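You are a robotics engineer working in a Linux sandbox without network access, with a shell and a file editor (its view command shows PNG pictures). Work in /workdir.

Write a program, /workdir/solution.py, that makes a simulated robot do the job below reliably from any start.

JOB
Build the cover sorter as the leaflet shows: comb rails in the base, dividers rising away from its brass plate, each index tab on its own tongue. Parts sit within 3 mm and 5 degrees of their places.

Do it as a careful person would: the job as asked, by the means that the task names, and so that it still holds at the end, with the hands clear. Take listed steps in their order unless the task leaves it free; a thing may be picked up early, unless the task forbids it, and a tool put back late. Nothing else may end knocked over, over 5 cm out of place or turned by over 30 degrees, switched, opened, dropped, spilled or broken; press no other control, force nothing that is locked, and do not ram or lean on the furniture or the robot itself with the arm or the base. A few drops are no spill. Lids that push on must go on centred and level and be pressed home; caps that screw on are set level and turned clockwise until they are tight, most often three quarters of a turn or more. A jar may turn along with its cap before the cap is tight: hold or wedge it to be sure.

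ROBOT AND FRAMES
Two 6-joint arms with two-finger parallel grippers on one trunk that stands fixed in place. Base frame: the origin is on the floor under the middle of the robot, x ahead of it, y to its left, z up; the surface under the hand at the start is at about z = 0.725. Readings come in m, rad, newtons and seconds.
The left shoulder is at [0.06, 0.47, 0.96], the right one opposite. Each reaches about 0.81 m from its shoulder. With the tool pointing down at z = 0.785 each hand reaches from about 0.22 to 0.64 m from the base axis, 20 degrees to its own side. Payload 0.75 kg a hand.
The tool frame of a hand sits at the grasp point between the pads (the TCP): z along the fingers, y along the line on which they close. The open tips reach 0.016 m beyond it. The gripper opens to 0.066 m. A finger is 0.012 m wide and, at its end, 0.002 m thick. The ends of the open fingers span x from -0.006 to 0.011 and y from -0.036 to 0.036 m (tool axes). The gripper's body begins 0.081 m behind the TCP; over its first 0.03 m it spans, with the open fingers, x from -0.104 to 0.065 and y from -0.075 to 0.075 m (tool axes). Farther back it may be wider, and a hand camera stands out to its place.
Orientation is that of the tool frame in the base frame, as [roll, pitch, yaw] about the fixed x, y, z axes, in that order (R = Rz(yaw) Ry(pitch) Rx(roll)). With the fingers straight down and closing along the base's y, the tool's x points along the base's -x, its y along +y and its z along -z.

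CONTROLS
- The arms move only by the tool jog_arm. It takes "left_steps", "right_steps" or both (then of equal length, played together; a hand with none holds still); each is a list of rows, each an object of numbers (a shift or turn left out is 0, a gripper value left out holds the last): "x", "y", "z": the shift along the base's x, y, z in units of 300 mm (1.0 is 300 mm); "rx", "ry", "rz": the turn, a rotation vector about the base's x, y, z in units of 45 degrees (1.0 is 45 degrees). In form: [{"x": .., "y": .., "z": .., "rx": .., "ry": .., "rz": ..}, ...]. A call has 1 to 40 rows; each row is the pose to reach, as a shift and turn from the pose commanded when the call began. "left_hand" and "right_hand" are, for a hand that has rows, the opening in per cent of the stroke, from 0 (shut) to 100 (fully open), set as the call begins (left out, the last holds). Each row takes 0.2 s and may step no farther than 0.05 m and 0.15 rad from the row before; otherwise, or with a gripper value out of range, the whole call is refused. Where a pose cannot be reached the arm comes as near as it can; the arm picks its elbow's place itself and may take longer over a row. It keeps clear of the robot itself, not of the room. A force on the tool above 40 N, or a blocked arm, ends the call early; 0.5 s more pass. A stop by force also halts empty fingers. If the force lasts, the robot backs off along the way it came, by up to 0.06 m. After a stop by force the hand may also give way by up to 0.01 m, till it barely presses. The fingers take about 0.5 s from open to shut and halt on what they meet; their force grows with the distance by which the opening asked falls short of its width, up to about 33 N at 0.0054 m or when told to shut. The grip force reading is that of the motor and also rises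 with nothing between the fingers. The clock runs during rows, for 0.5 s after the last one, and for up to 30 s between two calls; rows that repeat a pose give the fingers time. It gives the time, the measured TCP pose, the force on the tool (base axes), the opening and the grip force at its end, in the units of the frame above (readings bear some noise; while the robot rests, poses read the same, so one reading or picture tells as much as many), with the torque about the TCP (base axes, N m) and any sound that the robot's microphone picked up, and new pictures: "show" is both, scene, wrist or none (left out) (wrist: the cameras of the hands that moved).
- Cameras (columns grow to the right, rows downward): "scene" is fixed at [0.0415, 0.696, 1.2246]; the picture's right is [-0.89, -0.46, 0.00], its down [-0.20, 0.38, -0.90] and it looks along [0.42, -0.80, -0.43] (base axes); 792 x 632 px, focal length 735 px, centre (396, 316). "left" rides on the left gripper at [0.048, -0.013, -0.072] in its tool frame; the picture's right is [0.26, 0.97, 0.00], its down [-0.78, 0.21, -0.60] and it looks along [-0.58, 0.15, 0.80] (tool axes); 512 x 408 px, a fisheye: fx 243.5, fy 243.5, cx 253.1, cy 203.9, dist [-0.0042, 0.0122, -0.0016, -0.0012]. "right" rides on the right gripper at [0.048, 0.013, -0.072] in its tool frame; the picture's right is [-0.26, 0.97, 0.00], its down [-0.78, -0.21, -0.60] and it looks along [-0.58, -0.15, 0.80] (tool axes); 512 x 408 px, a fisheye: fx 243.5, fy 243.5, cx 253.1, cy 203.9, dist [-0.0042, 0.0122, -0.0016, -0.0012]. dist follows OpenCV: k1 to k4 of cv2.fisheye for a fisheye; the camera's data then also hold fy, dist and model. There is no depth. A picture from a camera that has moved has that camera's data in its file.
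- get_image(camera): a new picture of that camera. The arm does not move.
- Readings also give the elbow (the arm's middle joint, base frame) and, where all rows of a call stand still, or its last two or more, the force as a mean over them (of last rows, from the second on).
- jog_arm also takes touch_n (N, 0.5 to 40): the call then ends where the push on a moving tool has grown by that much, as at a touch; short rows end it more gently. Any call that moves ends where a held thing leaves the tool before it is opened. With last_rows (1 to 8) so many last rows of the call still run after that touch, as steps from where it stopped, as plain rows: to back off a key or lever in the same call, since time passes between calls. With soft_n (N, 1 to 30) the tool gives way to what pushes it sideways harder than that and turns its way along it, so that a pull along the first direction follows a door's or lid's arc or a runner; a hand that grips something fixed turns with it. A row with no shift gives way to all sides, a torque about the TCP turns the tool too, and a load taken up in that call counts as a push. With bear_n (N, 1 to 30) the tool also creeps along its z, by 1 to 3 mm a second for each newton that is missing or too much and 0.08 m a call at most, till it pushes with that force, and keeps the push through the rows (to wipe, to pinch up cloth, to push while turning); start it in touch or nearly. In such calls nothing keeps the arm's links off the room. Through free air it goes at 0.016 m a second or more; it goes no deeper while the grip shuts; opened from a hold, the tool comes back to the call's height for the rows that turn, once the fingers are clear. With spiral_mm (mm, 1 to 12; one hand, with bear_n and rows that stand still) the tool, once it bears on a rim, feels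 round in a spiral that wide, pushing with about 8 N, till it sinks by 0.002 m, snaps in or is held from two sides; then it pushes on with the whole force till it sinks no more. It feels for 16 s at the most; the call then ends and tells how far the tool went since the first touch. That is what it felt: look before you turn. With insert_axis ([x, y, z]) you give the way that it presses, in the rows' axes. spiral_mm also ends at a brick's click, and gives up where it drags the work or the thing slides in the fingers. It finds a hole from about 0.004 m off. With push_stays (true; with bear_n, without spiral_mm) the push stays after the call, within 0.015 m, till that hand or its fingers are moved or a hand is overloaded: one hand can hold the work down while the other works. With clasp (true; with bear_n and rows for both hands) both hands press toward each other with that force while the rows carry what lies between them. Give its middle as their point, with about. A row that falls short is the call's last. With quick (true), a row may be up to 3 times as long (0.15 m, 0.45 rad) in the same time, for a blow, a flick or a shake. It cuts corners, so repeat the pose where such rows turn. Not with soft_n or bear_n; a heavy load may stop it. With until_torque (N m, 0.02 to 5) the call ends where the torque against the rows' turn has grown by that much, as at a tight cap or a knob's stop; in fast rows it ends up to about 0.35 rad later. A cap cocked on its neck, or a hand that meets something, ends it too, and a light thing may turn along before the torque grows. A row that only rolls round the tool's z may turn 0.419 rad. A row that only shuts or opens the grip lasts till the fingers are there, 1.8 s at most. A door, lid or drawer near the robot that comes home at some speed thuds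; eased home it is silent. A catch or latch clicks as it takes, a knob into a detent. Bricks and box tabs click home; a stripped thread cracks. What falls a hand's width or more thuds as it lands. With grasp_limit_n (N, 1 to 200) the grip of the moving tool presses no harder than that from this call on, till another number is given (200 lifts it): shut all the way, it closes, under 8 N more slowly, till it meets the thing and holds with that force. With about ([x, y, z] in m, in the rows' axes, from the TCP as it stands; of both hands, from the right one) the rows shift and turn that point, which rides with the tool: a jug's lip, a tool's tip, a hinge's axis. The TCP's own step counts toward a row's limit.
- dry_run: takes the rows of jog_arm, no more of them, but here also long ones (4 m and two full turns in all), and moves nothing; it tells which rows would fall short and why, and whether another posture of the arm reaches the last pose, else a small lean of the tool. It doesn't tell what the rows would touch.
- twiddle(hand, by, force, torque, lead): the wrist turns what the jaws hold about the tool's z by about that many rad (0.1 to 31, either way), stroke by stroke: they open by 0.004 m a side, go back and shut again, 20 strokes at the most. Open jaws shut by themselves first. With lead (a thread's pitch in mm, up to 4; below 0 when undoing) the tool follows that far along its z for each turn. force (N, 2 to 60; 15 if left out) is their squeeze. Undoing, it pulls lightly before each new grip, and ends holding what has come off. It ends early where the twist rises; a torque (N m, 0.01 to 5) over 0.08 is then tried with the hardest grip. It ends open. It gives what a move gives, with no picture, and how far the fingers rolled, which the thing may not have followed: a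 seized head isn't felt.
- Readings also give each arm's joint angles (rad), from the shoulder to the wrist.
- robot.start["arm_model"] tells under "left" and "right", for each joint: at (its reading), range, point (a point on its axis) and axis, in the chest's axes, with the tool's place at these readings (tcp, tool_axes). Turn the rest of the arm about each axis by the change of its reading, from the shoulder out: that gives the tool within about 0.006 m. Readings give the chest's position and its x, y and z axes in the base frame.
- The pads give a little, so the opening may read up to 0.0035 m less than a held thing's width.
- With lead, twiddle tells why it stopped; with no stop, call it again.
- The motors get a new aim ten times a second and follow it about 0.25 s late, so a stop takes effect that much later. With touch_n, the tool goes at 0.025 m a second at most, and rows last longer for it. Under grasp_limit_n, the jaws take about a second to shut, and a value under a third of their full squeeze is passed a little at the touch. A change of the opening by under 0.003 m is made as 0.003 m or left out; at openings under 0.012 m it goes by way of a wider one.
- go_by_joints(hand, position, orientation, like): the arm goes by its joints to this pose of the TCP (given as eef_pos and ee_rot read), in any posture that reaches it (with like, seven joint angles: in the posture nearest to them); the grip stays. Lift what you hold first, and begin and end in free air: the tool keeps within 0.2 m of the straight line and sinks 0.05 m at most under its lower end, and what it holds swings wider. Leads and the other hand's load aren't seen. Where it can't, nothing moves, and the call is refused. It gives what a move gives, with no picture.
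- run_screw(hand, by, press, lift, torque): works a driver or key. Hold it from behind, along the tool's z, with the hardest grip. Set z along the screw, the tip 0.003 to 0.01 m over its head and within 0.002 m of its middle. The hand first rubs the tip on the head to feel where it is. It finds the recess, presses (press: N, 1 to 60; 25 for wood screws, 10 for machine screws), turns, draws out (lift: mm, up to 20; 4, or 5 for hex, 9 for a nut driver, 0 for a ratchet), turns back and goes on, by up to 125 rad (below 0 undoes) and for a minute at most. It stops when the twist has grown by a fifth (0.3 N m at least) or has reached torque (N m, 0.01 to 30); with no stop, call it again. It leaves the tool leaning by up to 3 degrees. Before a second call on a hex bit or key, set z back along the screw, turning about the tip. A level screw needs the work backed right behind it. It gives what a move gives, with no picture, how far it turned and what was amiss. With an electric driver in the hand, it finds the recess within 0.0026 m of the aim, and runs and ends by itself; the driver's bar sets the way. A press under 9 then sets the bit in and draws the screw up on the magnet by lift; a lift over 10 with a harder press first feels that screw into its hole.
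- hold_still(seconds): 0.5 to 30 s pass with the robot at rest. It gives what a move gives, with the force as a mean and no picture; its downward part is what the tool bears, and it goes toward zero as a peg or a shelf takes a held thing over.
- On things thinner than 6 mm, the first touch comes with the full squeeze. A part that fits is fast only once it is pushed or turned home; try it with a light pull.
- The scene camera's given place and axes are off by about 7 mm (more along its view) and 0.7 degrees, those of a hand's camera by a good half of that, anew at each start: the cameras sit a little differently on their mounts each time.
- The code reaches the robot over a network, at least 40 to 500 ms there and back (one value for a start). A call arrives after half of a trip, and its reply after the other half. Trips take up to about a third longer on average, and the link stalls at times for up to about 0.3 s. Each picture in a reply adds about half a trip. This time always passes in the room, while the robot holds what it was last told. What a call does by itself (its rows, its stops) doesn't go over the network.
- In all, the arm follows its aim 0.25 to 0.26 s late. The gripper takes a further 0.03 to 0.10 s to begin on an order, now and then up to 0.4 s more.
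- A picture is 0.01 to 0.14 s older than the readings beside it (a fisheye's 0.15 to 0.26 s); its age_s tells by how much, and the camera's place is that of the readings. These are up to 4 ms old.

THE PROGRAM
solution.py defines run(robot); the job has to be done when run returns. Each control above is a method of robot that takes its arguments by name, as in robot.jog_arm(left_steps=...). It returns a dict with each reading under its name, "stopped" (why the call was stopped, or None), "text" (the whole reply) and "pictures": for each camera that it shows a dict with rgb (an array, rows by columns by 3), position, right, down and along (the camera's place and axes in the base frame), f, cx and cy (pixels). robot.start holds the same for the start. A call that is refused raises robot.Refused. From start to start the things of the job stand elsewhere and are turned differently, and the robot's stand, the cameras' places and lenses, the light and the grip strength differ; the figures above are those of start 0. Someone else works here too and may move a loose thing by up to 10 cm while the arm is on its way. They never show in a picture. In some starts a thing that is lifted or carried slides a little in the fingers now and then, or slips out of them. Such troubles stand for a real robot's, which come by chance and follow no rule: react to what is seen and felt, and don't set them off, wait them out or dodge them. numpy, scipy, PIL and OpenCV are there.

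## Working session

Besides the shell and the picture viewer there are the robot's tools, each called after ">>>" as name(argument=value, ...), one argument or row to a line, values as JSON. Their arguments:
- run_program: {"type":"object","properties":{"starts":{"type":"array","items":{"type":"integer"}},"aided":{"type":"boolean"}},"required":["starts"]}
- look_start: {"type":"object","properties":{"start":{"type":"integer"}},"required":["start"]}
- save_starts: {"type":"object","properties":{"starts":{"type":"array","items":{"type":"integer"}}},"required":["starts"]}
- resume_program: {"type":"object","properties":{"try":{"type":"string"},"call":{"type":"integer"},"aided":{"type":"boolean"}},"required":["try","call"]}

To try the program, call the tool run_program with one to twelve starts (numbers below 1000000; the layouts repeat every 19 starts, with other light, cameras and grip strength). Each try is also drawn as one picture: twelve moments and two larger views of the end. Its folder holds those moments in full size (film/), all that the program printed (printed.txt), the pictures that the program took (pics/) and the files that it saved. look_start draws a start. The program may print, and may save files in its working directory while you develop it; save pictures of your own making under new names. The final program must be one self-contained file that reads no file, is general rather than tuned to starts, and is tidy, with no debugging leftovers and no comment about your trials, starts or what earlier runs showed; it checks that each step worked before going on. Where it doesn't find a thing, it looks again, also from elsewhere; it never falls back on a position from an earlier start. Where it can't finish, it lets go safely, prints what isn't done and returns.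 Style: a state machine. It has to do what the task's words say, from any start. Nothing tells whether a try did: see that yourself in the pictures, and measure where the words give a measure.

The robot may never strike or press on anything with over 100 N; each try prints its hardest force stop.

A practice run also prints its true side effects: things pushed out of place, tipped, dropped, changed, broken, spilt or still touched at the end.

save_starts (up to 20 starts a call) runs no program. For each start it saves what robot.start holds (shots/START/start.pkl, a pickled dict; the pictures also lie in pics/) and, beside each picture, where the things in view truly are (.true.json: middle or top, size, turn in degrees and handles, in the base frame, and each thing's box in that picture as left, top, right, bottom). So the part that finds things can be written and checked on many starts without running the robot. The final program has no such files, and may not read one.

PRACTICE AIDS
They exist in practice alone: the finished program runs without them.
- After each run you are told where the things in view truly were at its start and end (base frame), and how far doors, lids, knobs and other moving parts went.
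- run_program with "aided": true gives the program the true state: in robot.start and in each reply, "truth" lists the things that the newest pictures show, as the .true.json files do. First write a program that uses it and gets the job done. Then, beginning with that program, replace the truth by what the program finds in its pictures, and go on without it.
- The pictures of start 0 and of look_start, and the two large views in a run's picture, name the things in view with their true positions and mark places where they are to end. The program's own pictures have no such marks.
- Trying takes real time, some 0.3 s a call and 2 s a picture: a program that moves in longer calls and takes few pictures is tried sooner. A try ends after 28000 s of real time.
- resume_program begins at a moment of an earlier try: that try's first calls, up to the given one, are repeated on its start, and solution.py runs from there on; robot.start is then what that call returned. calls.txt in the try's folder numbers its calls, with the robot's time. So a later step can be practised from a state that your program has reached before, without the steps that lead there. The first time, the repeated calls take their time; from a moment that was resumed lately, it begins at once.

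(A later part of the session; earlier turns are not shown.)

```bash
cd /workdir; cat src/k_seating.py src/l_builder.py
```

```text
# --------------------------------------------------------------------------------------
# Seating: a held part is lined up by eye, lowered, and lifted and tried again where it catches
# --------------------------------------------------------------------------------------
HOME = 0.002


class Seating:
    """The lead foot is the one on the camera's side; offsets and heights are that foot's, from its goal.

    They count in a seat's own axes, and on a plain spot in the room's.
    """

    def __init__(self, station, part, move):
        self.station, self.world, self.part, self.move, self.hand = station, station.world, part, move, move.hand
        self.side = np.sign(inverse(part.body.local)[0, 0]) or 1.0
        self.foot = pose(EX * self.side * part.span / 2, None if move.place.depth else move.goal()[:3, :3].T)

    def offset(self):
        """The lead foot's offset along and across the part, its height, and the other foot's."""
        seen = inverse(self.move.goal() @ self.foot) @ self.part.body.pose() @ self.foot
        return np.r_[seen[:3, 3] * (self.side, 1, 1), transform(seen, -2 * self.foot[:3, 3])[2]]

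    def wanted(self, along, across, height, trailing=None):
        tilt = 0 if trailing is None else self.side * (trailing - height) / self.part.span
        return self.move.goal() @ self.foot @ pose((along * self.side, across, height), rotation(EY * tilt)) @ inverse(self.foot)

    def bring(self, place, step=0.004, **options):
        self.station.guide(self.hand, place @ inverse(self.part.body.local), step, **options)

    def look(self):
        """The part may have slid in the fingers, and what it goes into may have been nudged."""
        needed, doubts, place = {self.part.body: in_own_axes(self.part.body.local, IN_HAND)}, {}, self.move.place
        if place.parent is not None:
            needed[place.parent.root()] = NUDGED
            self.world.loosen(place.parent.root(), on_table(0.0002, 0.0007))
            for body in [place.parent] * (place.parent.parent is not None) + [body for body, _ in place.supports]:
                self.world.loosen(body, (0.0001, 0.0001, 0, 0.004, 0, 0))
                doubts[body] = LEANING
        self.station.look(self.hand, needed, doubts)

    def line_up(self, along, across, height, trailing=None, within=0.0005, rounds=5):
        """Correct by the readings until the lead foot is where it is wanted."""
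        for _ in range(rounds):
            place = self.wanted(along, across, height, trailing)
            off = inverse(place @ self.foot) @ self.part.body.pose() @ self.foot
            if np.abs(off[:2, 3]).max() < within and abs(off[2, 3]) < 0.002 and abs(yaw_of(off)) * self.part.span < 3 * within:
                return
            self.bring(place)

    def lower(self, along, across, height, trailing=None, stride=0.004):
        """Go down in strides for as long as the part follows."""
        level = self.offset()[2]
        rise = 0 if trailing is None else trailing - height
        while level > height + 1e-4:
            level = max(height, level - stride)
            self.bring(self.wanted(along, across, level, level + rise if rise else None), 0.002, steady=True)
            if self.offset()[2] > level + 0.0035:
                return False
        return True

    @staticmethod
    def dither(attempt):
        """Offsets along and across that try the aim first, and then wind outward round it."""
        return 0.0009 * np.sqrt(max(attempt - 1, 0)) * np.array((1.3 * np.sin(2.4 * attempt), np.cos(2.4 * attempt)))

    def seat_rail(self):
        """One corner goes into the groove first, and is pushed to the groove's end; then the rail is levelled."""
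        gate, rise = GROOVE_DEPTH, 0.009
        self.line_up(-0.003, 0, gate + 0.008, gate + 0.008 + rise, 0.001)
        for attempt in range(12):
            across = self.dither(attempt)[1]
            self.look()
            self.line_up(-0.003, across, gate + 0.002, gate + 0.002 + rise)
            self.lower(-0.003, across, 0.002, 0.002 + rise)
            self.look()
            if self.offset()[2] < gate - 0.003:
                for along in (0.0005, 0.002):
                    self.bring(self.wanted(along, 0, 0.001, 0.001 + rise), 0.001, steady=True)
                for trailing in (0.006, 0.002, -0.002, -0.002):
                    self.bring(self.wanted(0.001, 0, min(trailing, -0.001), trailing), 0.002, steady=True)
                self.look()
                if self.offset()[2:].max() < HOME:
                    return
            self.bring(self.wanted(-0.002, 0, gate + 0.005, gate + 0.005 + rise))
        raise Trouble("the rail does not go into its groove")

    def seat_plainly(self, gates):
        """Level through each gate in turn; what sticks beyond the last one is eased up and lowered again."""
        self.line_up(0, 0, gates[0] + 0.008, None, 0.001)
        attempts = dict.fromkeys(gates + (0.0,), 0)
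        while max(attempts.values()) < 14:
            self.look()
            height = self.offset()[2:].max()
            gate = max(gate for gate in attempts if not gate or height > gate - 0.003)
            if height < HOME or not gate and attempts[gate] > 2:
                return
            along, across = self.dither(attempts[gate])
            attempts[gate] += 1
            if gate:
                self.line_up(along, across, 0.003 + (np.clip(height, gate, gate + 0.008) if attempts[gate] > 1 else gate))
            else:
                self.line_up(0, 0, height + 0.002, rounds=2)
            if not gate or self.lower(along, across, gate - 0.007):
                self.lower(0, 0, max([other + 0.004 for other in gates if other < gate], default=-0.002))
            if self.offset()[2:].max() > HOME:
                self.hand.drive.relax()
        raise Trouble(f"the {self.part.body.name} does not go in")

    def set_down(self):
        self.line_up(0, 0, 0.005, None, 0.002)
        self.lower(0, 0, -0.003, None, 0.003)


# --------------------------------------------------------------------------------------
# The job, as a state machine
# --------------------------------------------------------------------------------------
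TRIES_PER_PART, TRIES_TO_PUT_AWAY = 14, 4


class State(Enum):
    SURVEY = auto()
    SEARCH = auto()
    SITE = auto()
    CHOOSE = auto()
    APPROACH = auto()
    GRASP = auto()
    SLIDE = auto()
    LIFT = auto()
    CARRY = auto()
    SEAT = auto()
    RELEASE = auto()
    INSPECT = auto()
    RECOVER = auto()
    REPLAN = auto()
    LET_GO = auto()
    FINISH = auto()
    DONE = auto()


AFTER_TROUBLE = {State.RECOVER: State.LET_GO, State.LET_GO: State.FINISH, State.FINISH: State.DONE}


class Builder:
    """Each state is a method that returns the next state; one that meets trouble leads to RECOVER.

    Every move of a part and every trouble with it uses up one of its tries.
    """

    def __init__(self, robot):
        self.station = Station(robot)
        self.world, self.planner = self.station.world, self.station.planner
        self.kit = Kit(self.world)
        self.scout = Scout(self.station, self.kit)
        self.part = self.move = self.lost = None
        self.tries = Counter()
        self.front_known = self.stuck = False
        self.slides_left = 4

    def run(self):
        state = State.SURVEY
        while state is not State.DONE:
            try:
                state = getattr(self, state.name.lower())()
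            except (Trouble, self.station.robot.Refused) as trouble:
                print(f"{state.name.lower()}: {trouble}")
                self.lost = getattr(trouble, "lost", None)
                self.tries[self.part] += 1
                state = AFTER_TROUBLE.get(state, State.RECOVER)
        for part in self.kit.to_do():
            print(f"not done: the {part.body.name} is not in its place")

    def holding(self):
        return self.move is not None and self.part.body.parent is self.move.hand

    def take_up(self, part, move):
        """Go in for a move, if a hand can make it and the part has tries left."""
        self.part, self.move = part, move if move.hand and self.tries[part] < TRIES_PER_PART else None
        self.tries[part] += self.move is not None
        return self.move is not None

    def map_table(self):
        self.planner.tabletop = Tabletop([shot.placed() for shot in self.scout.shots], self.world.solids())

    def survey(self):
        """Find the kit, or check that it is still where it was."""
        kit, scout, station = self.kit, self.scout, self.station
        before = kit.base.pose()
        scout.survey()
        if not scout.find_base():
            raise Trouble("the base is not found")
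        if self.stuck or not np.allclose(before, kit.base.pose(), atol=0.015):
            self.slides_left = 4
        for rack in kit.racks:
            if not scout.find_rack(rack) and not rack.present and kit.plates_in(rack):
                raise Trouble(f"the {rack.name} is not found")
            scout.review([rack])
        unseen = [tab for tab in kit.loose_tabs() if not scout.find_tab(tab)]
        scout.review(self.world.solids())
        for tab in unseen:
            scout.find_tab(tab)
        self.map_table()
        station.study([station.shoot_scene()], [], {station.scene: None}, least=0.4)
        self.front_known = self.front_known or scout.find_front()
        if not self.front_known:
            raise Trouble("the brass plate is not found")
        return State.REPLAN if self.holding() else State.SEARCH

    def search(self):
        """Look closer for each part that was lost or has not been found."""
        for part in self.kit.in_order():
            if not part.body.present:
                if not self.scout.find_lost(part):
                    raise Trouble(f"the {part.body.name} is not found")
                self.map_table()
        return State.SITE

    def site(self):
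        """Move tabs out of the way, and slide the base to where the arms reach all its seats."""
        kit, planner = self.kit, self.planner
        if self.slides_left:
            site = choose_site(kit, planner, 0.0 if self.stuck else 1.2 if kit.plates_in(kit.base) else 0.6)
            for tab in kit.loose_tabs():
                if tab_in_the_way(kit, planner, tab, site) and self.take_up(tab, move_aside(kit, planner, tab, site)):
                    return State.APPROACH
            self.slides_left, self.stuck = self.slides_left - 1, False
            if not np.allclose(site, kit.base.pose()) and self.take_up(kit.board, slide_toward(kit, planner, site)):
                return State.APPROACH
        self.slides_left = 0
        return State.CHOOSE

    def choose(self):
        """The next part's next move. A tab that has toppled may have to be laid another way round before it can be stood up."""
        kit, planner = self.kit, self.planner
        if not kit.to_do():
            return State.INSPECT
        part = kit.to_do()[0]
        spots = planner.spots(planner.obstacles([part.body])) if part.is_tab else []
        move = planner.next_move(part, [part.home], kit.free_seats(part), spots)
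        if move.hand is None and part.body.pose()[2, 2] < 0.5:
            move = planner.next_move(part, spots[:8], [], [Place(None, spot.local @ turn @ TAB_LYING) for spot in spots for turn in EITHER_WAY])
        if not self.take_up(part, move):
            self.stuck = True
            raise Trouble(f"the {part.body.name} cannot be brought to its place")
        return State.APPROACH

    def approach(self):
        station, hand, body, grip = self.station, self.move.hand, self.part.body, self.move.grip
        needed = {body: IN_SEAT, body.root(): in_own_axes(body.root().pose(), on_table(0.004, 0.03))}
        station.make_way_for(hand)
        station.descend_on(body.root(), hand, body.pose() @ grip.take @ pose(-EZ * STAND_OFF), opening=grip.taking)
        station.look(hand, needed)
        near = grip.take @ pose(-EZ * (0.025 if grip.gap > NARROW_GAP else 0.01))
        station.guide(hand, body.pose() @ near)
        station.look(hand, needed)
        for _ in range(3):
            if abs((inverse(hand.pose()) @ body.pose() @ near)[1, 3]) > 0.0008:
                station.guide(hand, body.pose() @ near)
        take = pose(-EZ * 0.002 * (grip.cost >= AWKWARD and not self.part.is_tab)) @ body.pose() @ grip.take
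        station.guide(hand, take, 0.005)
        for _ in range(2):
            if np.linalg.norm((hand.pose() - take)[:3, 3]) > 0.002:
                station.guide(hand, take, steady=True)
        return State.GRASP

    def grasp(self):
        hand, body, grip = self.move.hand, self.part.body, self.move.grip
        hand.drive.relax(opening=0.0, hold=3)
        if not -0.0036 < hand.arm.opening - grip.width < 0.002:
            raise Trouble(f"the {body.name} is not between the fingers")
        if self.part is self.kit.board:
            return State.SLIDE
        self.world.attach(body, hand)
        self.world.loosen(body, in_own_axes(body.local, GRASP_SPREAD))
        self.world.loosen(body, in_own_axes(body.pose(), on_table(0.0, 0.3 * self.part.is_tab)))
        for _ in range(2):
            self.world.impose(hand, body, grip.tool, (1, 0.0003, 1, 0.005, 1, 0.005))
        return State.LIFT

    def slide(self):
        station, hand, base, site = self.station, self.move.hand, self.kit.base, self.move.goal()
        tool = inverse(base.pose()) @ hand.pose()
        for number, place in enumerate(between(base.pose(), site, 0.008, 0.03) + [site] * 2):
            station.guide(hand, place @ tool, 0.003, steady=True)
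            if number % 3 == 2:
                self.track_base(tool)
        hand.drive.relax()
        self.track_base(tool)
        hand.drive.relax(opening=self.move.grip.leaving, hold=3)
        station.guide(hand, hand.pose() @ pose(-EZ * STAND_OFF))
        self.world.loosen(base, NUDGED)
        station.look(hand, {base: NUDGED})
        return State.SITE

    def track_base(self, tool):
        hand, base = self.move.hand, self.kit.base
        yaw = yaw_of(base.pose())
        middle = hand.pose()[:3, 3] - rotation(EZ * yaw) @ tool[:3, 3]
        self.world.put(base, upright(*middle[:2], TABLE_Z, yaw), None, (0.004, 0.006, 0.001, 0.01, 0.01, 0.05))
        self.station.look(hand, {base: NUDGED})

    def look_at_held(self):
        self.station.look(self.move.hand, {self.part.body: in_own_axes(self.part.body.local, IN_HAND)})

    def lift(self):
        hand, depth, self.part.place = self.move.hand, self.part.place.depth, None
        self.station.guide(hand, pose(EZ * (depth + HOVER)) @ hand.pose(), 0.005)
        self.look_at_held()
        return State.CARRY

    def carry(self):
        place = self.move.place
        above = pose(EZ * (place.depth + HOVER)) @ self.move.goal()
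        self.station.descend_on(place.parent and place.parent.root(), self.move.hand, above @ inverse(self.part.body.local))
        Seating(self.station, self.part, self.move).look()
        return State.SEAT

    def seat(self):
        seating, place = Seating(self.station, self.part, self.move), self.move.place
        if not place.depth:
            seating.set_down()
        elif self.part in self.kit.rails and place.parent is self.kit.base:
            seating.seat_rail()
        else:
            seating.seat_plainly((place.depth, place.depth / 2) if place.supports else (place.depth,))
        return State.RELEASE

    def release(self):
        hand, part, place = self.move.hand, self.part, self.move.place
        loose = in_own_axes(self.move.goal(), on_table(0.003, 0.1))
        hand.drive.relax()
        hand.drive.relax(opening=self.move.grip.leaving, hold=3)
        self.kit.rest(part, place, part.play if place.depth else loose, self.move.turn)
        self.station.guide(hand, hand.pose() @ pose(-EZ * STAND_OFF), 0.006)
        self.station.look(hand, {part.body: IN_SEAT if place.depth else loose})
        if place is part.home and not self.kit.sits(part):
            raise Trouble(f"the {part.body.name} does not sit right")
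        return State.SITE

    def inspect(self):
        """Look at the sorter from both sides; each part has to be seen in its place."""
        station, base, reports = self.station, self.kit.base, []
        for hand in station.hands:
            _, tool = self.planner.viewpoint([hand], transform(base.pose(), EZ * 0.16), np.array((-0.3, hand.arm.side, 1.5)), 0.18)
            if tool is not None:
                station.make_way_for(hand)
                station.travel(hand, tool)
                reports.append(station.look(hand, {base: NUDGED}, {part.body: IN_SEAT for part in self.kit.in_order()}).report)
        for body in (part.body for part in self.kit.in_order()):
            if max((report[body][0] for report in reports if report[body][1] >= 2 * FEWEST_POINTS), default=1) < 0.4:
                raise Trouble(f"the {body.name} is not seen in its place", body)
        return State.CHOOSE if self.kit.to_do() else State.FINISH

    def recover(self):
        """Forget where a lost thing was, and get the hand clear, with its part if it still has it."""
        kit, hand, lost = self.kit, self.move and self.move.hand, self.lost
        if self.holding() and hand.arm.opening < 0.002:
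            lost = self.part.body
        elif self.holding() and lost is self.part.body:
            self.world.loosen(lost, 3 * in_own_axes(lost.local, IN_HAND))
            lost = None
        if lost in (kit.base, *kit.racks):
            lost.present = False
        elif lost is not None:
            kit.lose(next(part for part in kit.in_order() if part.body is lost))
        elif hand is not None:
            shun(self.move.grip, self.part.grips)
        if hand is not None and hand.pose()[2, 3] < TABLE_Z + 0.25:
            if self.holding():
                hand.drive.back_off(EZ * (self.part.home.depth + HOVER))
            else:
                hand.drive.back_off(np.zeros(3), opening=hand.arm.opening + LEAVING_GAP, hold=3)
                hand.drive.back_off(-STAND_OFF * hand.pose()[:3, 2])
        return State.SURVEY if self.tries[self.part] < TRIES_PER_PART + TRIES_TO_PUT_AWAY * self.holding() else State.LET_GO

    def replan(self):
        """Go on with the part that is in the hand, or put it away where that is out of reach or keeps failing."""
        part, move, obstacles = self.part, self.move, self.planner.obstacles([self.part.body])
        self.look_at_held()
        away = self.kit.free_seats(part) + (self.planner.spots(obstacles) if part.is_tab else [])
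        targets = [(move.place, move.turn, 0.6 * self.tries[part])] + [target for place in away for target in place.targets(EASY)]
        held = Grip(inverse(part.body.local), move.grip.width, 0.0)
        best = self.planner.best_move([held], {move.hand: np.zeros(1)}, targets, obstacles)
        if best.hand is None:
            raise Trouble(f"there is no place for the {part.body.name}")
        move.place, move.turn = best.place, best.turn
        return State.CARRY

    def let_go(self):
        """A part that could not be put away is lowered till it nearly touches something, and left there."""
        if self.holding():
            station, hand = self.station, self.move.hand
            points, obstacles = station.outline(hand), self.planner.obstacles([self.part.body])
            station.travel(hand, pose(EX * max(0, self.planner.tabletop.edge + 0.12 - hand.pose()[0, 3])) @ hand.pose())
            tools = np.array([pose(-EZ * drop) @ hand.pose() for drop in np.arange(0, 0.4, 0.002)])
            station.guide(hand, tools[np.argmax(self.planner.clearance(tools, points, obstacles) < 0)])
            hand.drive.relax(opening=self.move.grip.leaving, hold=3)
            self.kit.lose(self.part)
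            station.guide(hand, hand.pose() @ pose(-EZ * STAND_OFF))
        return State.FINISH

    def finish(self):
        for hand in self.station.hands:
            self.station.park(hand)
        return State.DONE


def run(robot):
    Builder(robot).run()
```

```bash
cd /workdir; cat src/g_planning.py; cat dev/t31.py dev/t32.py dev/t33.py
```

```text
# --------------------------------------------------------------------------------------
# Planning: grips, places, and ways through free air
# --------------------------------------------------------------------------------------
PAD = np.array((0.0035, 0, 0.006))
TAKING_GAP, LEAVING_GAP, NARROW_GAP = 0.014, 0.008, 0.0045
STAND_OFF, HOVER = 0.05, 0.022
LIP_DEPTH = 0.0055
AMPLE = 0.02
EASY, REGRIP, AWKWARD = 3.0, 1.5, 8.0
TRUNK_FRONT = 0.13
EITHER_WAY = (np.eye(4), upright(0, 0, 0, np.pi))
TAB_LYING = pose(EZ * TAB_SIZE[1] / 2, rotation(EX * np.pi / 2)) @ pose(-EZ * TAB_SIZE[2] / 2)
ALONG, ACROSS = (0, np.pi), (-np.pi / 2, np.pi / 2)


class Grip:
    """A tool pose in a part's frame, with the width between the pads, a cost, and the gap to leave on the way in.

    A skewed grip is taken with the tool turned about the upright; the part swivels as the jaws shut.
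    """

    def __init__(self, tool, width, cost, gap=TAKING_GAP, skew=0.0):
        self.tool, self.width, self.cost, self.gap = tool, width, cost, gap
        self.take = upright(0, 0, 0, skew) @ tool
        self.taking, self.leaving = width + gap, width + min(gap, LEAVING_GAP)


def gather(grips, *names):
    return [np.array([getattr(grip, name) for grip in grips]) for name in names]


def shun(grip, grips):
    """A grip that has led to trouble, and those much like it, cost more from now on."""
    for other in grips:
        other.cost += np.allclose(other.take[:3, 3], grip.take[:3, 3], atol=0.01) and turn_between(other.take, grip.take) < 0.2


def pads_at(point, heading, lean):
    return tool_pose(point, heading, np.radians(lean)) @ pose(-PAD)


def tips_at(point, heading, lean, direction):
    """A tool whose fingertips reach in a direction as far as a point, with their foremost corner there."""
    tool = pads_at((0, 0, 0), heading, lean)
    corners = transform(tool, FINGER_PIECES[0][[0, 2]])
    reach = corners @ direction
    return pose(point - corners[reach > reach.max() - 1e-4].mean(axis=0)) @ tool


def plate_grips(top, thickness):
    return [Grip(pads_at((x, 0, top - 0.009), heading, lean), thickness, (x / 0.05) ** 2 + ((lean - 20) / 40) ** 2)
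            for x, heading, lean in product((np.arange(6) - 2.5) * SLOT_PITCH, ALONG, range(-45, 46, 5))]


def tab_grips():
    """By its faces or by its ends."""
    point, leans = (0, 0, TAB_SIZE[2] - 0.009), range(-55, 56, 5)
    square_on = [Grip(pads_at(point, heading, lean), width, cost + (lean / 35) ** 2)
                 for headings, width, cost in ((ALONG, TAB_SIZE[1], 0), (ACROSS, TAB_SIZE[0], 0.3))
                 for heading, lean in product(headings, leans)]
    skewed = [Grip(pads_at(point, heading, lean), TAB_SIZE[1], 1 + (lean / 35) ** 2 + (skew / 0.35) ** 2, 2 * TAKING_GAP, skew)
              for heading, lean, skew in product(ALONG, leans, (-0.25, 0.25, -0.5, 0.5)) if abs(lean) >= 30]
    return square_on + skewed


def toppled_tab_grips():
    """By its ends, or else by its top and its bottom, which serves only to lay it elsewhere."""
    flat = [Grip(face @ inverse(TAB_LYING) @ tips_at(EZ * 0.003, heading, lean, -EZ), TAB_SIZE[2], AWKWARD + (lean / 35) ** 2)
            for face, heading, lean in product(EITHER_WAY, ALONG, range(-40, 41, 10))]
    return lying_grips(0, 0.012, TAB_SIZE[0], TAB_SIZE[1], 135, TAKING_GAP) + flat


def lying_grips(middle, height, width, thickness, steepest, gap):
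    """A part that lies on a face is pinched across, with the tool leaning so that it can stand the part up."""
    return [Grip(tips_at((middle, side * 0.3 * thickness, height), heading, side * np.sign(heading) * lean, side * EY), width, AWKWARD, gap)
            for side, heading, lean in product((-1, 1), ACROSS, range(45, steepest + 1, 5))]


def lip_grips():
    """The base is pinched by the lip between a groove and its side."""
    inner, outer = GROOVE_X + GROOVE_WIDTH / 2, BASE_SIZE[0] / 2
    return [Grip(tips_at((side * (inner + outer) / 2, y, BASE_SIZE[2] - LIP_DEPTH), heading, lean, -EZ), outer - inner,
                 (lean / 25) ** 2 + (y / 0.08) ** 2, NARROW_GAP)
            for side, y, heading, lean in product((-1, 1), np.linspace(-0.08, 0.08, 9), ACROSS, range(-40, 41, 10))]


class Place:
    """Where a part may rest. It first engages 'depth' above that, and is lined up by two supports if given."""

    def __init__(self, parent, local, depth=0.0, supports=(), either_way=True, toll=0.0):
        self.parent, self.local, self.depth, self.supports, self.toll = parent, local, depth, supports, toll
        self.turns = EITHER_WAY if either_way else EITHER_WAY[:1]

    def targets(self, rest=0.0):
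        return [(self, turn, rest + self.toll) for turn in self.turns]

    def nominal(self):
        return self.local if self.parent is None else self.parent.pose() @ self.local

    def pose(self):
        if not self.supports:
            return self.nominal()
        left, right = (transform(body.pose(), point) for body, point in self.supports)
        return upright(*(left + right)[:2] / 2, self.nominal()[2, 3], np.arctan2(*(right - left)[1::-1]))


class Move:
    """One hand takes a part with a grip and brings it to a place, maybe half turned."""

    def __init__(self, cost, hand, grip, place, turn):
        self.cost, self.hand, self.grip, self.place, self.turn = cost, hand, grip, place, turn

    def goal(self):
        return self.place.pose() @ self.turn


def shortfall(margin, ample):
    """A cost that grows as a margin shrinks, and is infinite without one."""
    return np.where(margin < 0, np.inf, np.clip(1 - margin / ample, 0, 1) ** 2)


class Planner:
    def __init__(self, world):
        self.world = world
        self.tabletop = None

    def obstacles(self, without=()):
        return [(body.shape, body.pose()) for body in self.world.solids() if body not in without]

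    def clearance(self, tools, points, obstacles):
        """For each tool pose, the least room to spare round points that ride on the tool."""
        placed, room = transform_by_each(tools, points[:, :3]), points[:, 3]
        floor = TABLE_Z if self.tabletop is None else grid_lookup(self.tabletop.heights, placed)
        spare = np.minimum(placed[..., 2] - floor, placed[..., 0] - TRUNK_FRONT + room) - room
        within = AMPLE + room.max()
        low, high = placed.min(axis=(0, 1)) - within, placed.max(axis=(0, 1)) + within
        for shape, place in obstacles:
            reach = np.linalg.norm(np.abs(shape.bounds).max(axis=0))
            if (place[:3, 3] > low - reach).all() and (place[:3, 3] < high + reach).all():
                spare = np.minimum(spare, shape.distance(transform(inverse(place), placed), within) - room)
        return np.minimum(spare.min(axis=1), AMPLE)

    def tool_costs(self, hand, tools, openings, rise, obstacles):
        """What each tool pose costs, with the open hand's way in and out and the lift."""
        stages = np.array([tools, tools @ pose(-EZ * STAND_OFF / 2), tools @ pose(-EZ * STAND_OFF), pose(EZ * rise) @ tools])
        joints = hand.joints_for(stages)
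        leeway = hand.arm.leeway(joints).min(axis=0)
        costs = shortfall(leeway, 0.25) + 3 * shortfall(leeway, 0.06)
        costs[np.ptp(joints, axis=0).max(axis=1) > 0.9] = np.inf
        for opening in np.unique(openings):
            chosen = np.isfinite(costs) & (openings == opening)
            if chosen.any():
                spare = self.clearance(stages[:, chosen].reshape(-1, 4, 4), hand_points(opening), obstacles)
                costs[chosen] += 2 * shortfall(spare.reshape(len(stages), -1).min(axis=0) + 0.001, 0.008)
        return costs

    def taking_costs(self, grips, place, rise, obstacles):
        costs, takes, openings = gather(grips, "cost", "take", "taking")
        return {hand: costs + self.tool_costs(hand, place @ takes, openings, rise, obstacles) for hand in self.world.hands.values()}

    def best_move(self, grips, taking, targets, obstacles):
        """The cheapest move to one of the targets, each a place, a turn and what is left to pay from there."""
        best, (tools, openings) = Move(np.inf, None, None, None, None), gather(grips, "tool", "leaving")
        for (place, turn, rest), (hand, costs) in product(targets, taking.items()):
            total = rest + costs
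            open_to = total < best.cost
            if open_to.any():
                total[open_to] += self.tool_costs(hand, place.pose() @ turn @ tools[open_to], openings[open_to],
                                                  place.depth + HOVER, obstacles)
                if total.min() < best.cost:
                    best = Move(total.min(), hand, grips[total.argmin()], place, turn)
        return best

    def cost_from(self, grips, place, turn, targets, obstacles):
        """What it costs to leave a part in a place, grip it anew, and take it on to one of the targets."""
        taking = self.taking_costs(grips, place.pose() @ turn, place.depth + HOVER, obstacles)
        return REGRIP + place.toll + self.best_move(grips, taking, targets, obstacles).cost

    def next_move(self, part, places, seats, spots):
        """The move that takes a part to one of the places, or to a seat or spot where it can be gripped anew."""
        grips, obstacles = part.grips, self.obstacles([part.body])
        taking = self.taking_costs(grips, part.body.pose(), part.place.depth + HOVER, obstacles)
        targets = [target for place in places for target in place.targets()]
        best = self.best_move(grips, taking, targets, obstacles)
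        if best.cost > EASY:
            targets += [(seat, turn, self.cost_from(grips, seat, turn, targets, obstacles))
                        for seat, turn in product(seats, EITHER_WAY) if seat.toll + EASY < best.cost]
            best = self.best_move(grips, taking, targets, obstacles)
        for spot in spots:
            if best.cost < EASY + REGRIP:
                break
            move = self.best_move(grips, taking, spot.targets(), obstacles)
            if move.cost + REGRIP < best.cost:
                move.cost += self.cost_from(grips, spot, move.turn, targets, obstacles)
                best = min(best, move, key=lambda option: option.cost)
        return best

    def spots(self, obstacles, count=5):
        """Places on the bare table, in easy reach of the left hand and well apart from everything."""
        points = grid_at(0.015)[::5, ::5].reshape(-1, 3)
        room = grid_lookup(self.tabletop.room, points) + 0.015
        for shape, place in obstacles:
            tall = max(0.0, place[2, 3] + shape.bounds[1, 2] - TABLE_Z - 0.06)
            flat = transform(inverse(place), points) * (1, 1, 0) + EZ * shape.bounds[1, 2] / 2
            room = np.minimum(room, shape.distance(flat, 0.2) - tall)
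        merit = np.minimum(room, 0.07) - 0.15 * np.linalg.norm(points[:, :2] - (0.42, 0.33), axis=1)
        merit[room < 0.035] = -np.inf
        spots = []
        while np.isfinite(merit.max()) and len(spots) < 4 * count:
            point = points[merit.argmax()]
            spots += [Place(None, upright(*point[:2], TABLE_Z, yaw)) for yaw in np.arange(4) * np.pi / 4]
            merit[np.linalg.norm(points - point, axis=1) < 0.06] = -np.inf
        return spots

    def viewpoint(self, hands, point, direction, distance=0.22):
        """A hand and a pose from which its camera sees a point, as nearly as may be from a direction."""
        count, random, obstacles = 1500, self.world.random, self.obstacles()
        away = direction / np.linalg.norm(direction) + 0.45 * random.standard_normal((count, 3))
        away[:, 2] = np.abs(away[:, 2])
        away /= np.linalg.norm(away, axis=1, keepdims=True)
        apart = distance * random.uniform(0.85, 1.5, count)
        across = np.cross(away, random.standard_normal((count, 3)))
        across /= np.linalg.norm(across, axis=1, keepdims=True)
        tools = np.tile(np.eye(4), (count, 1, 1))
        tools[:, :3, :3] = np.stack([np.cross(across, -away), across, -away], axis=2) @ axis_rotation(1, 0.17)
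        wish = np.arccos(np.clip(away @ direction / np.linalg.norm(direction), -1, 1)) + 0.5 * apart / distance
        best = (np.inf, None, None)
        for hand in hands:
            tools[:, :3, 3] = point + apart[:, None] * away - tools[:, :3, :3] @ hand.camera.local[:3, 3]
            joints = hand.joints_for(tools)
            costs = wish + 0.3 * shortfall(hand.arm.leeway(joints), 0.25) + 0.03 * np.abs(joints - hand.arm.joints).max(axis=1)
            chosen = np.argsort(costs)[:150]
            costs = costs[chosen] + shortfall(self.clearance(tools[chosen], hand_points(FULL_OPENING), obstacles) - 0.015, 0.005)
            for shape, place in obstacles:
                into = inverse(place)
                costs += 2 * shape.hides(transform(into, point), transform(into, point + apart[chosen, None] * away[chosen]))
            if costs.min() < best[0]:
                best = (costs.min(), hand, tools[chosen[costs.argmin()]].copy())
        return best[1:]

    def route(self, hand, goal, points, obstacles):
        """Joint vectors that lead to a goal, raised on the way as far as it takes, and the room along them."""
        start, best = hand.arm.joints, (-np.inf, None)
        ends = self.clearance(hand.poses_at(np.array([start, goal])), points, obstacles)
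        for rises in sorted(product((0, 0.05, 0.1, 0.16, 0.23), repeat=2), key=sum):
            corners = [start] + [hand.arm.raised(joints, rise) for joints, rise in zip((start, goal), rises) if rise] + [goal]
            samples = np.concatenate([np.linspace(a, b, 2 + int(np.abs((b - a) / JOINT_STEPS).max() * 2))
                                      for a, b in zip(corners, corners[1:])])
            tools = hand.poses_at(samples)
            to_ends = np.linalg.norm(tools[:, None, :3, 3] - tools[[0, -1], :3, 3], axis=2)
            wanted = np.minimum(AMPLE, (ends + 0.25 * to_ends).min(axis=1))
            lack = np.minimum(self.clearance(tools, points, obstacles) - wanted, room_to_stand(hand.arm.forward(samples))).min()
            best = max(best, (lack - 0.01 * sum(rises), corners[1:]), key=lambda option: option[0])
            if lack > -0.002:
                break
        return best[1], best[0]
# record the world operations of a run (exact replay with the sources of its time): python dev/t31.py SRC RUN hooks
import sys,pickle
_a=sys.argv
exec(open('/workdir/dev/dv.py').read().replace('/workdir/src/',_a[1]+'/'))
for h in _a[3].split(','):
    if h!='-': exec(open('/workdir/dev/%s.py'%h).read())
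exec(open('/workdir/dev/replay.py').read())
OPS=[]; D=[0]; W=[None]
def enc(x):
    if isinstance(x,(Body,Hand)): return ('F',W[0].frames.index(x))
    if isinstance(x,dict): return {enc(k):v for k,v in x.items()}
    return x
def flags(): return [getattr(f,'present',False) for f in W[0].frames]
def rec(cls,name):
    f=getattr(cls,name)
    def g(s,*a,**k):
        top=D[0]==0 and W[0] is not None; fl=top and flags(); D[0]+=1
        try: return f(s,*a,**k)
        finally:
            D[0]-=1
            if top: OPS.append((cls.__name__,name,[enc(x) for x in a],fl))
    setattr(cls,name,g)
for n in('loosen','put','attach','turn_frame','impose'): rec(World,n)
rec(Station,'look')
_li=Station.listen
def li(s,r):
    D[0]+=1; _li(s,r); D[0]-=1; OPS.append(('listen',len(s.robot.log)-1))
Station.listen=li
def big(name):
    f=getattr(Builder,name)
    def g(s):
        W[0]=s.world; D[0]+=1
        try: return f(s)
        finally:
            D[0]-=1; w=s.world
            OPS.append(('sync',[fr.local for fr in w.frames],[enc(getattr(fr,'parent',None)) for fr in w.frames],w.covariance.copy(),flags()))
    setattr(Builder,name,g)
big('survey'); big('search')
def mark(name):
    f=getattr(Builder,name)
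    def g(s):
        r=f(s); m=s.move
        OPS.append(('mark',name,enc(s.part.body),enc(m.hand),m.grip.tool,m.grip.width,enc(m.place.parent),m.place.local,m.place.depth,m.turn)); return r
    setattr(Builder,name,g)
for n in('grasp','lift','carry','seat','release'): mark(n)
b,L=replay(_a[2]); pickle.dump(OPS,open('/workdir/ops/%s.pkl'%_a[2],'wb')); print(_a[2],len(OPS))
# passive replay of recorded world operations with the current perception: python dev/t32.py TAG "python overrides" RUN...
import sys,pickle
_a=sys.argv
exec(open('/workdir/dev/dv.py').read()); exec(_a[2])
class Rob:
    class Refused(Exception): pass
def truth_of(T,b):
    c=transform(b.pose(),b.shape.bounds.mean(axis=0)); key='base' if b.name=='base' else b.name.split()[0] if 'tab' in b.name else 'divider' if 'divider' in b.name else 'rail'
    C=[t for t in T if key in t['name'] and abs(t['size'][2]-np.ptp(b.shape.bounds[:,2]))<0.004+0.2*(key!='divider')]
    return None if not C or 'rack' in b.name else c-min(C,key=lambda t:np.linalg.norm(t['centre']-c))['centre']
def passive(run):
    L=load(run); OPS=pickle.load(open('/workdir/ops/%s.pkl'%run,'rb')); r=Rob(); r.start=L[0][2]; st=Station(r); kit=Kit(st.world); w=st.world; F=w.frames
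    for h in st.hands: h.drive.send=lambda *a,**k:None; h.drive.in_step=True
    def dec(x):
        if isinstance(x,tuple) and len(x)==2 and isinstance(x[0],str) and x[0]=='F': return F[x[1]]
        if isinstance(x,dict): return {dec(k):v for k,v in x.items()}
        return x
    def setflags(fl):
        for f,p in zip(F,fl):
            if isinstance(f,Body): f.present=p
    out=[]; n=0; hold=None; synced=False
    for i,op in enumerate(OPS):
        if op[0]=='listen': n=op[1]; st.listen(L[n][2])
        elif op[0]=='sync':
            for f,l,p in zip(F,op[1],op[2]):
                f.local=l
                if isinstance(f,Body): f.parent=dec(p)
            w.covariance=op[3].copy(); setflags(op[4]); synced=True
        elif op[0]=='mark':
            if op[1]=='grasp':
                hold=dict(run=run,n=n,body=dec(op[2]),hand=dec(op[3]),tool=op[4],width=op[5],parent=dec(op[6]),local=op[7],depth=op[8],turn=op[9],looks=[],stage='grasp'); hold['first']=hold['body'].local; hold['name']=hold['body'].name
            elif hold:
                hold['stage']=op[1]
                if op[1]=='seat': hold['seated']=True
                if op[1]=='release': out.append({k:v for k,v in hold.items() if k not in('body','hand','parent')}); hold=None
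        elif op[0]=='World': setflags(op[3]); getattr(w,op[1])(*[dec(x) for x in op[2]])
        elif synced:
            setflags(op[3]); trouble=None; rep_=None
            if not L[n][2].get('pictures'): continue
            try: rep_=st.look(*[dec(x) for x in op[2]]).report
            except Trouble as e: trouble=str(e); print('   ',run,n,trouble)
            if hold:
                b,P=hold['body'],hold['parent']; T=L[n][2].get('truth') or []
                e1=truth_of(T,b); e2=truth_of(T,P) if P is not None else None
                goal=(hold['local'] if P is None else P.pose()@hold['local'])@hold['turn']; off=inverse(goal)@b.pose()
                mid=b.shape.bounds.mean(axis=0)
                hold['looks'].append(dict(n=n,stage=hold['stage'],held=b.parent is hold['hand'],err=None if e1 is None or e2 is None else (e1-e2)@goal[:3,:3],off=off[:3,3],rot=rotation_vector(off),
                    slid=transform(b.local,mid)-transform(hold['first'],mid),fit=rep_ and rep_.get(b),pfit=rep_ and rep_.get(P)))
    return out
R=[]
for run in _a[3:]: R+=passive(run)
pickle.dump(R,open('/workdir/ops/res_%s.pkl'%_a[1],'wb'))
# statistics of passive replays: python dev/t33.py [-v] TAG...
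import sys,pickle,glob,numpy as np
np.set_printoptions(precision=2,suppress=True,linewidth=190,floatmode='fixed')
V='-v' in sys.argv
for tag in [a for a in sys.argv[1:] if a!='-v']:
    R=sum((pickle.load(open(f,'rb')) for f in sorted(glob.glob('/workdir/ops/res_%s.*pkl'%tag))),[]); print('==',tag,len(R))
    for kind in('rail','divider','face','ends'):
        H=[h for h in R if h['depth'] and (kind in h['name'] or 'tab' in h['name'] and kind==('face' if h['width']<.02 else 'ends'))]
        A=[];Z=[];F=[];P=[]
        for h in H:
            air=[l for l in h['looks'] if l['held'] and l['err'] is not None and l['stage']=='carry' and l['off'][2]>h['depth']+.003]
            last=[l for l in h['looks'] if l['held']][-1]
            if air: A.append(1000*air[-1]['err']); F.append(air[-1]['fit'][0] if air[-1]['fit'] else 0); P.append(air[-1]['pfit'][0] if air[-1]['pfit'] else 0)
            Z.append(1000*last['off'])
            if V and air and np.abs(A[-1]).max()>1.6: print('      ',h['run'],h['n'],h['name'],A[-1],Z[-1],'slid',1000*air[-1]['slid'])
        if A: A=np.array(A);Z=np.array(Z); print('  %-8s%3d air mean'%(kind,len(A)),A.mean(0),'rms',np.sqrt((A**2).mean(0)),'max',np.abs(A).max(0),'| seated med',np.median(Z,0),'mad',1.48*np.median(np.abs(Z-np.median(Z,0)),0),'fit %.2f %.2f'%(np.mean(F),np.mean(P)))
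```

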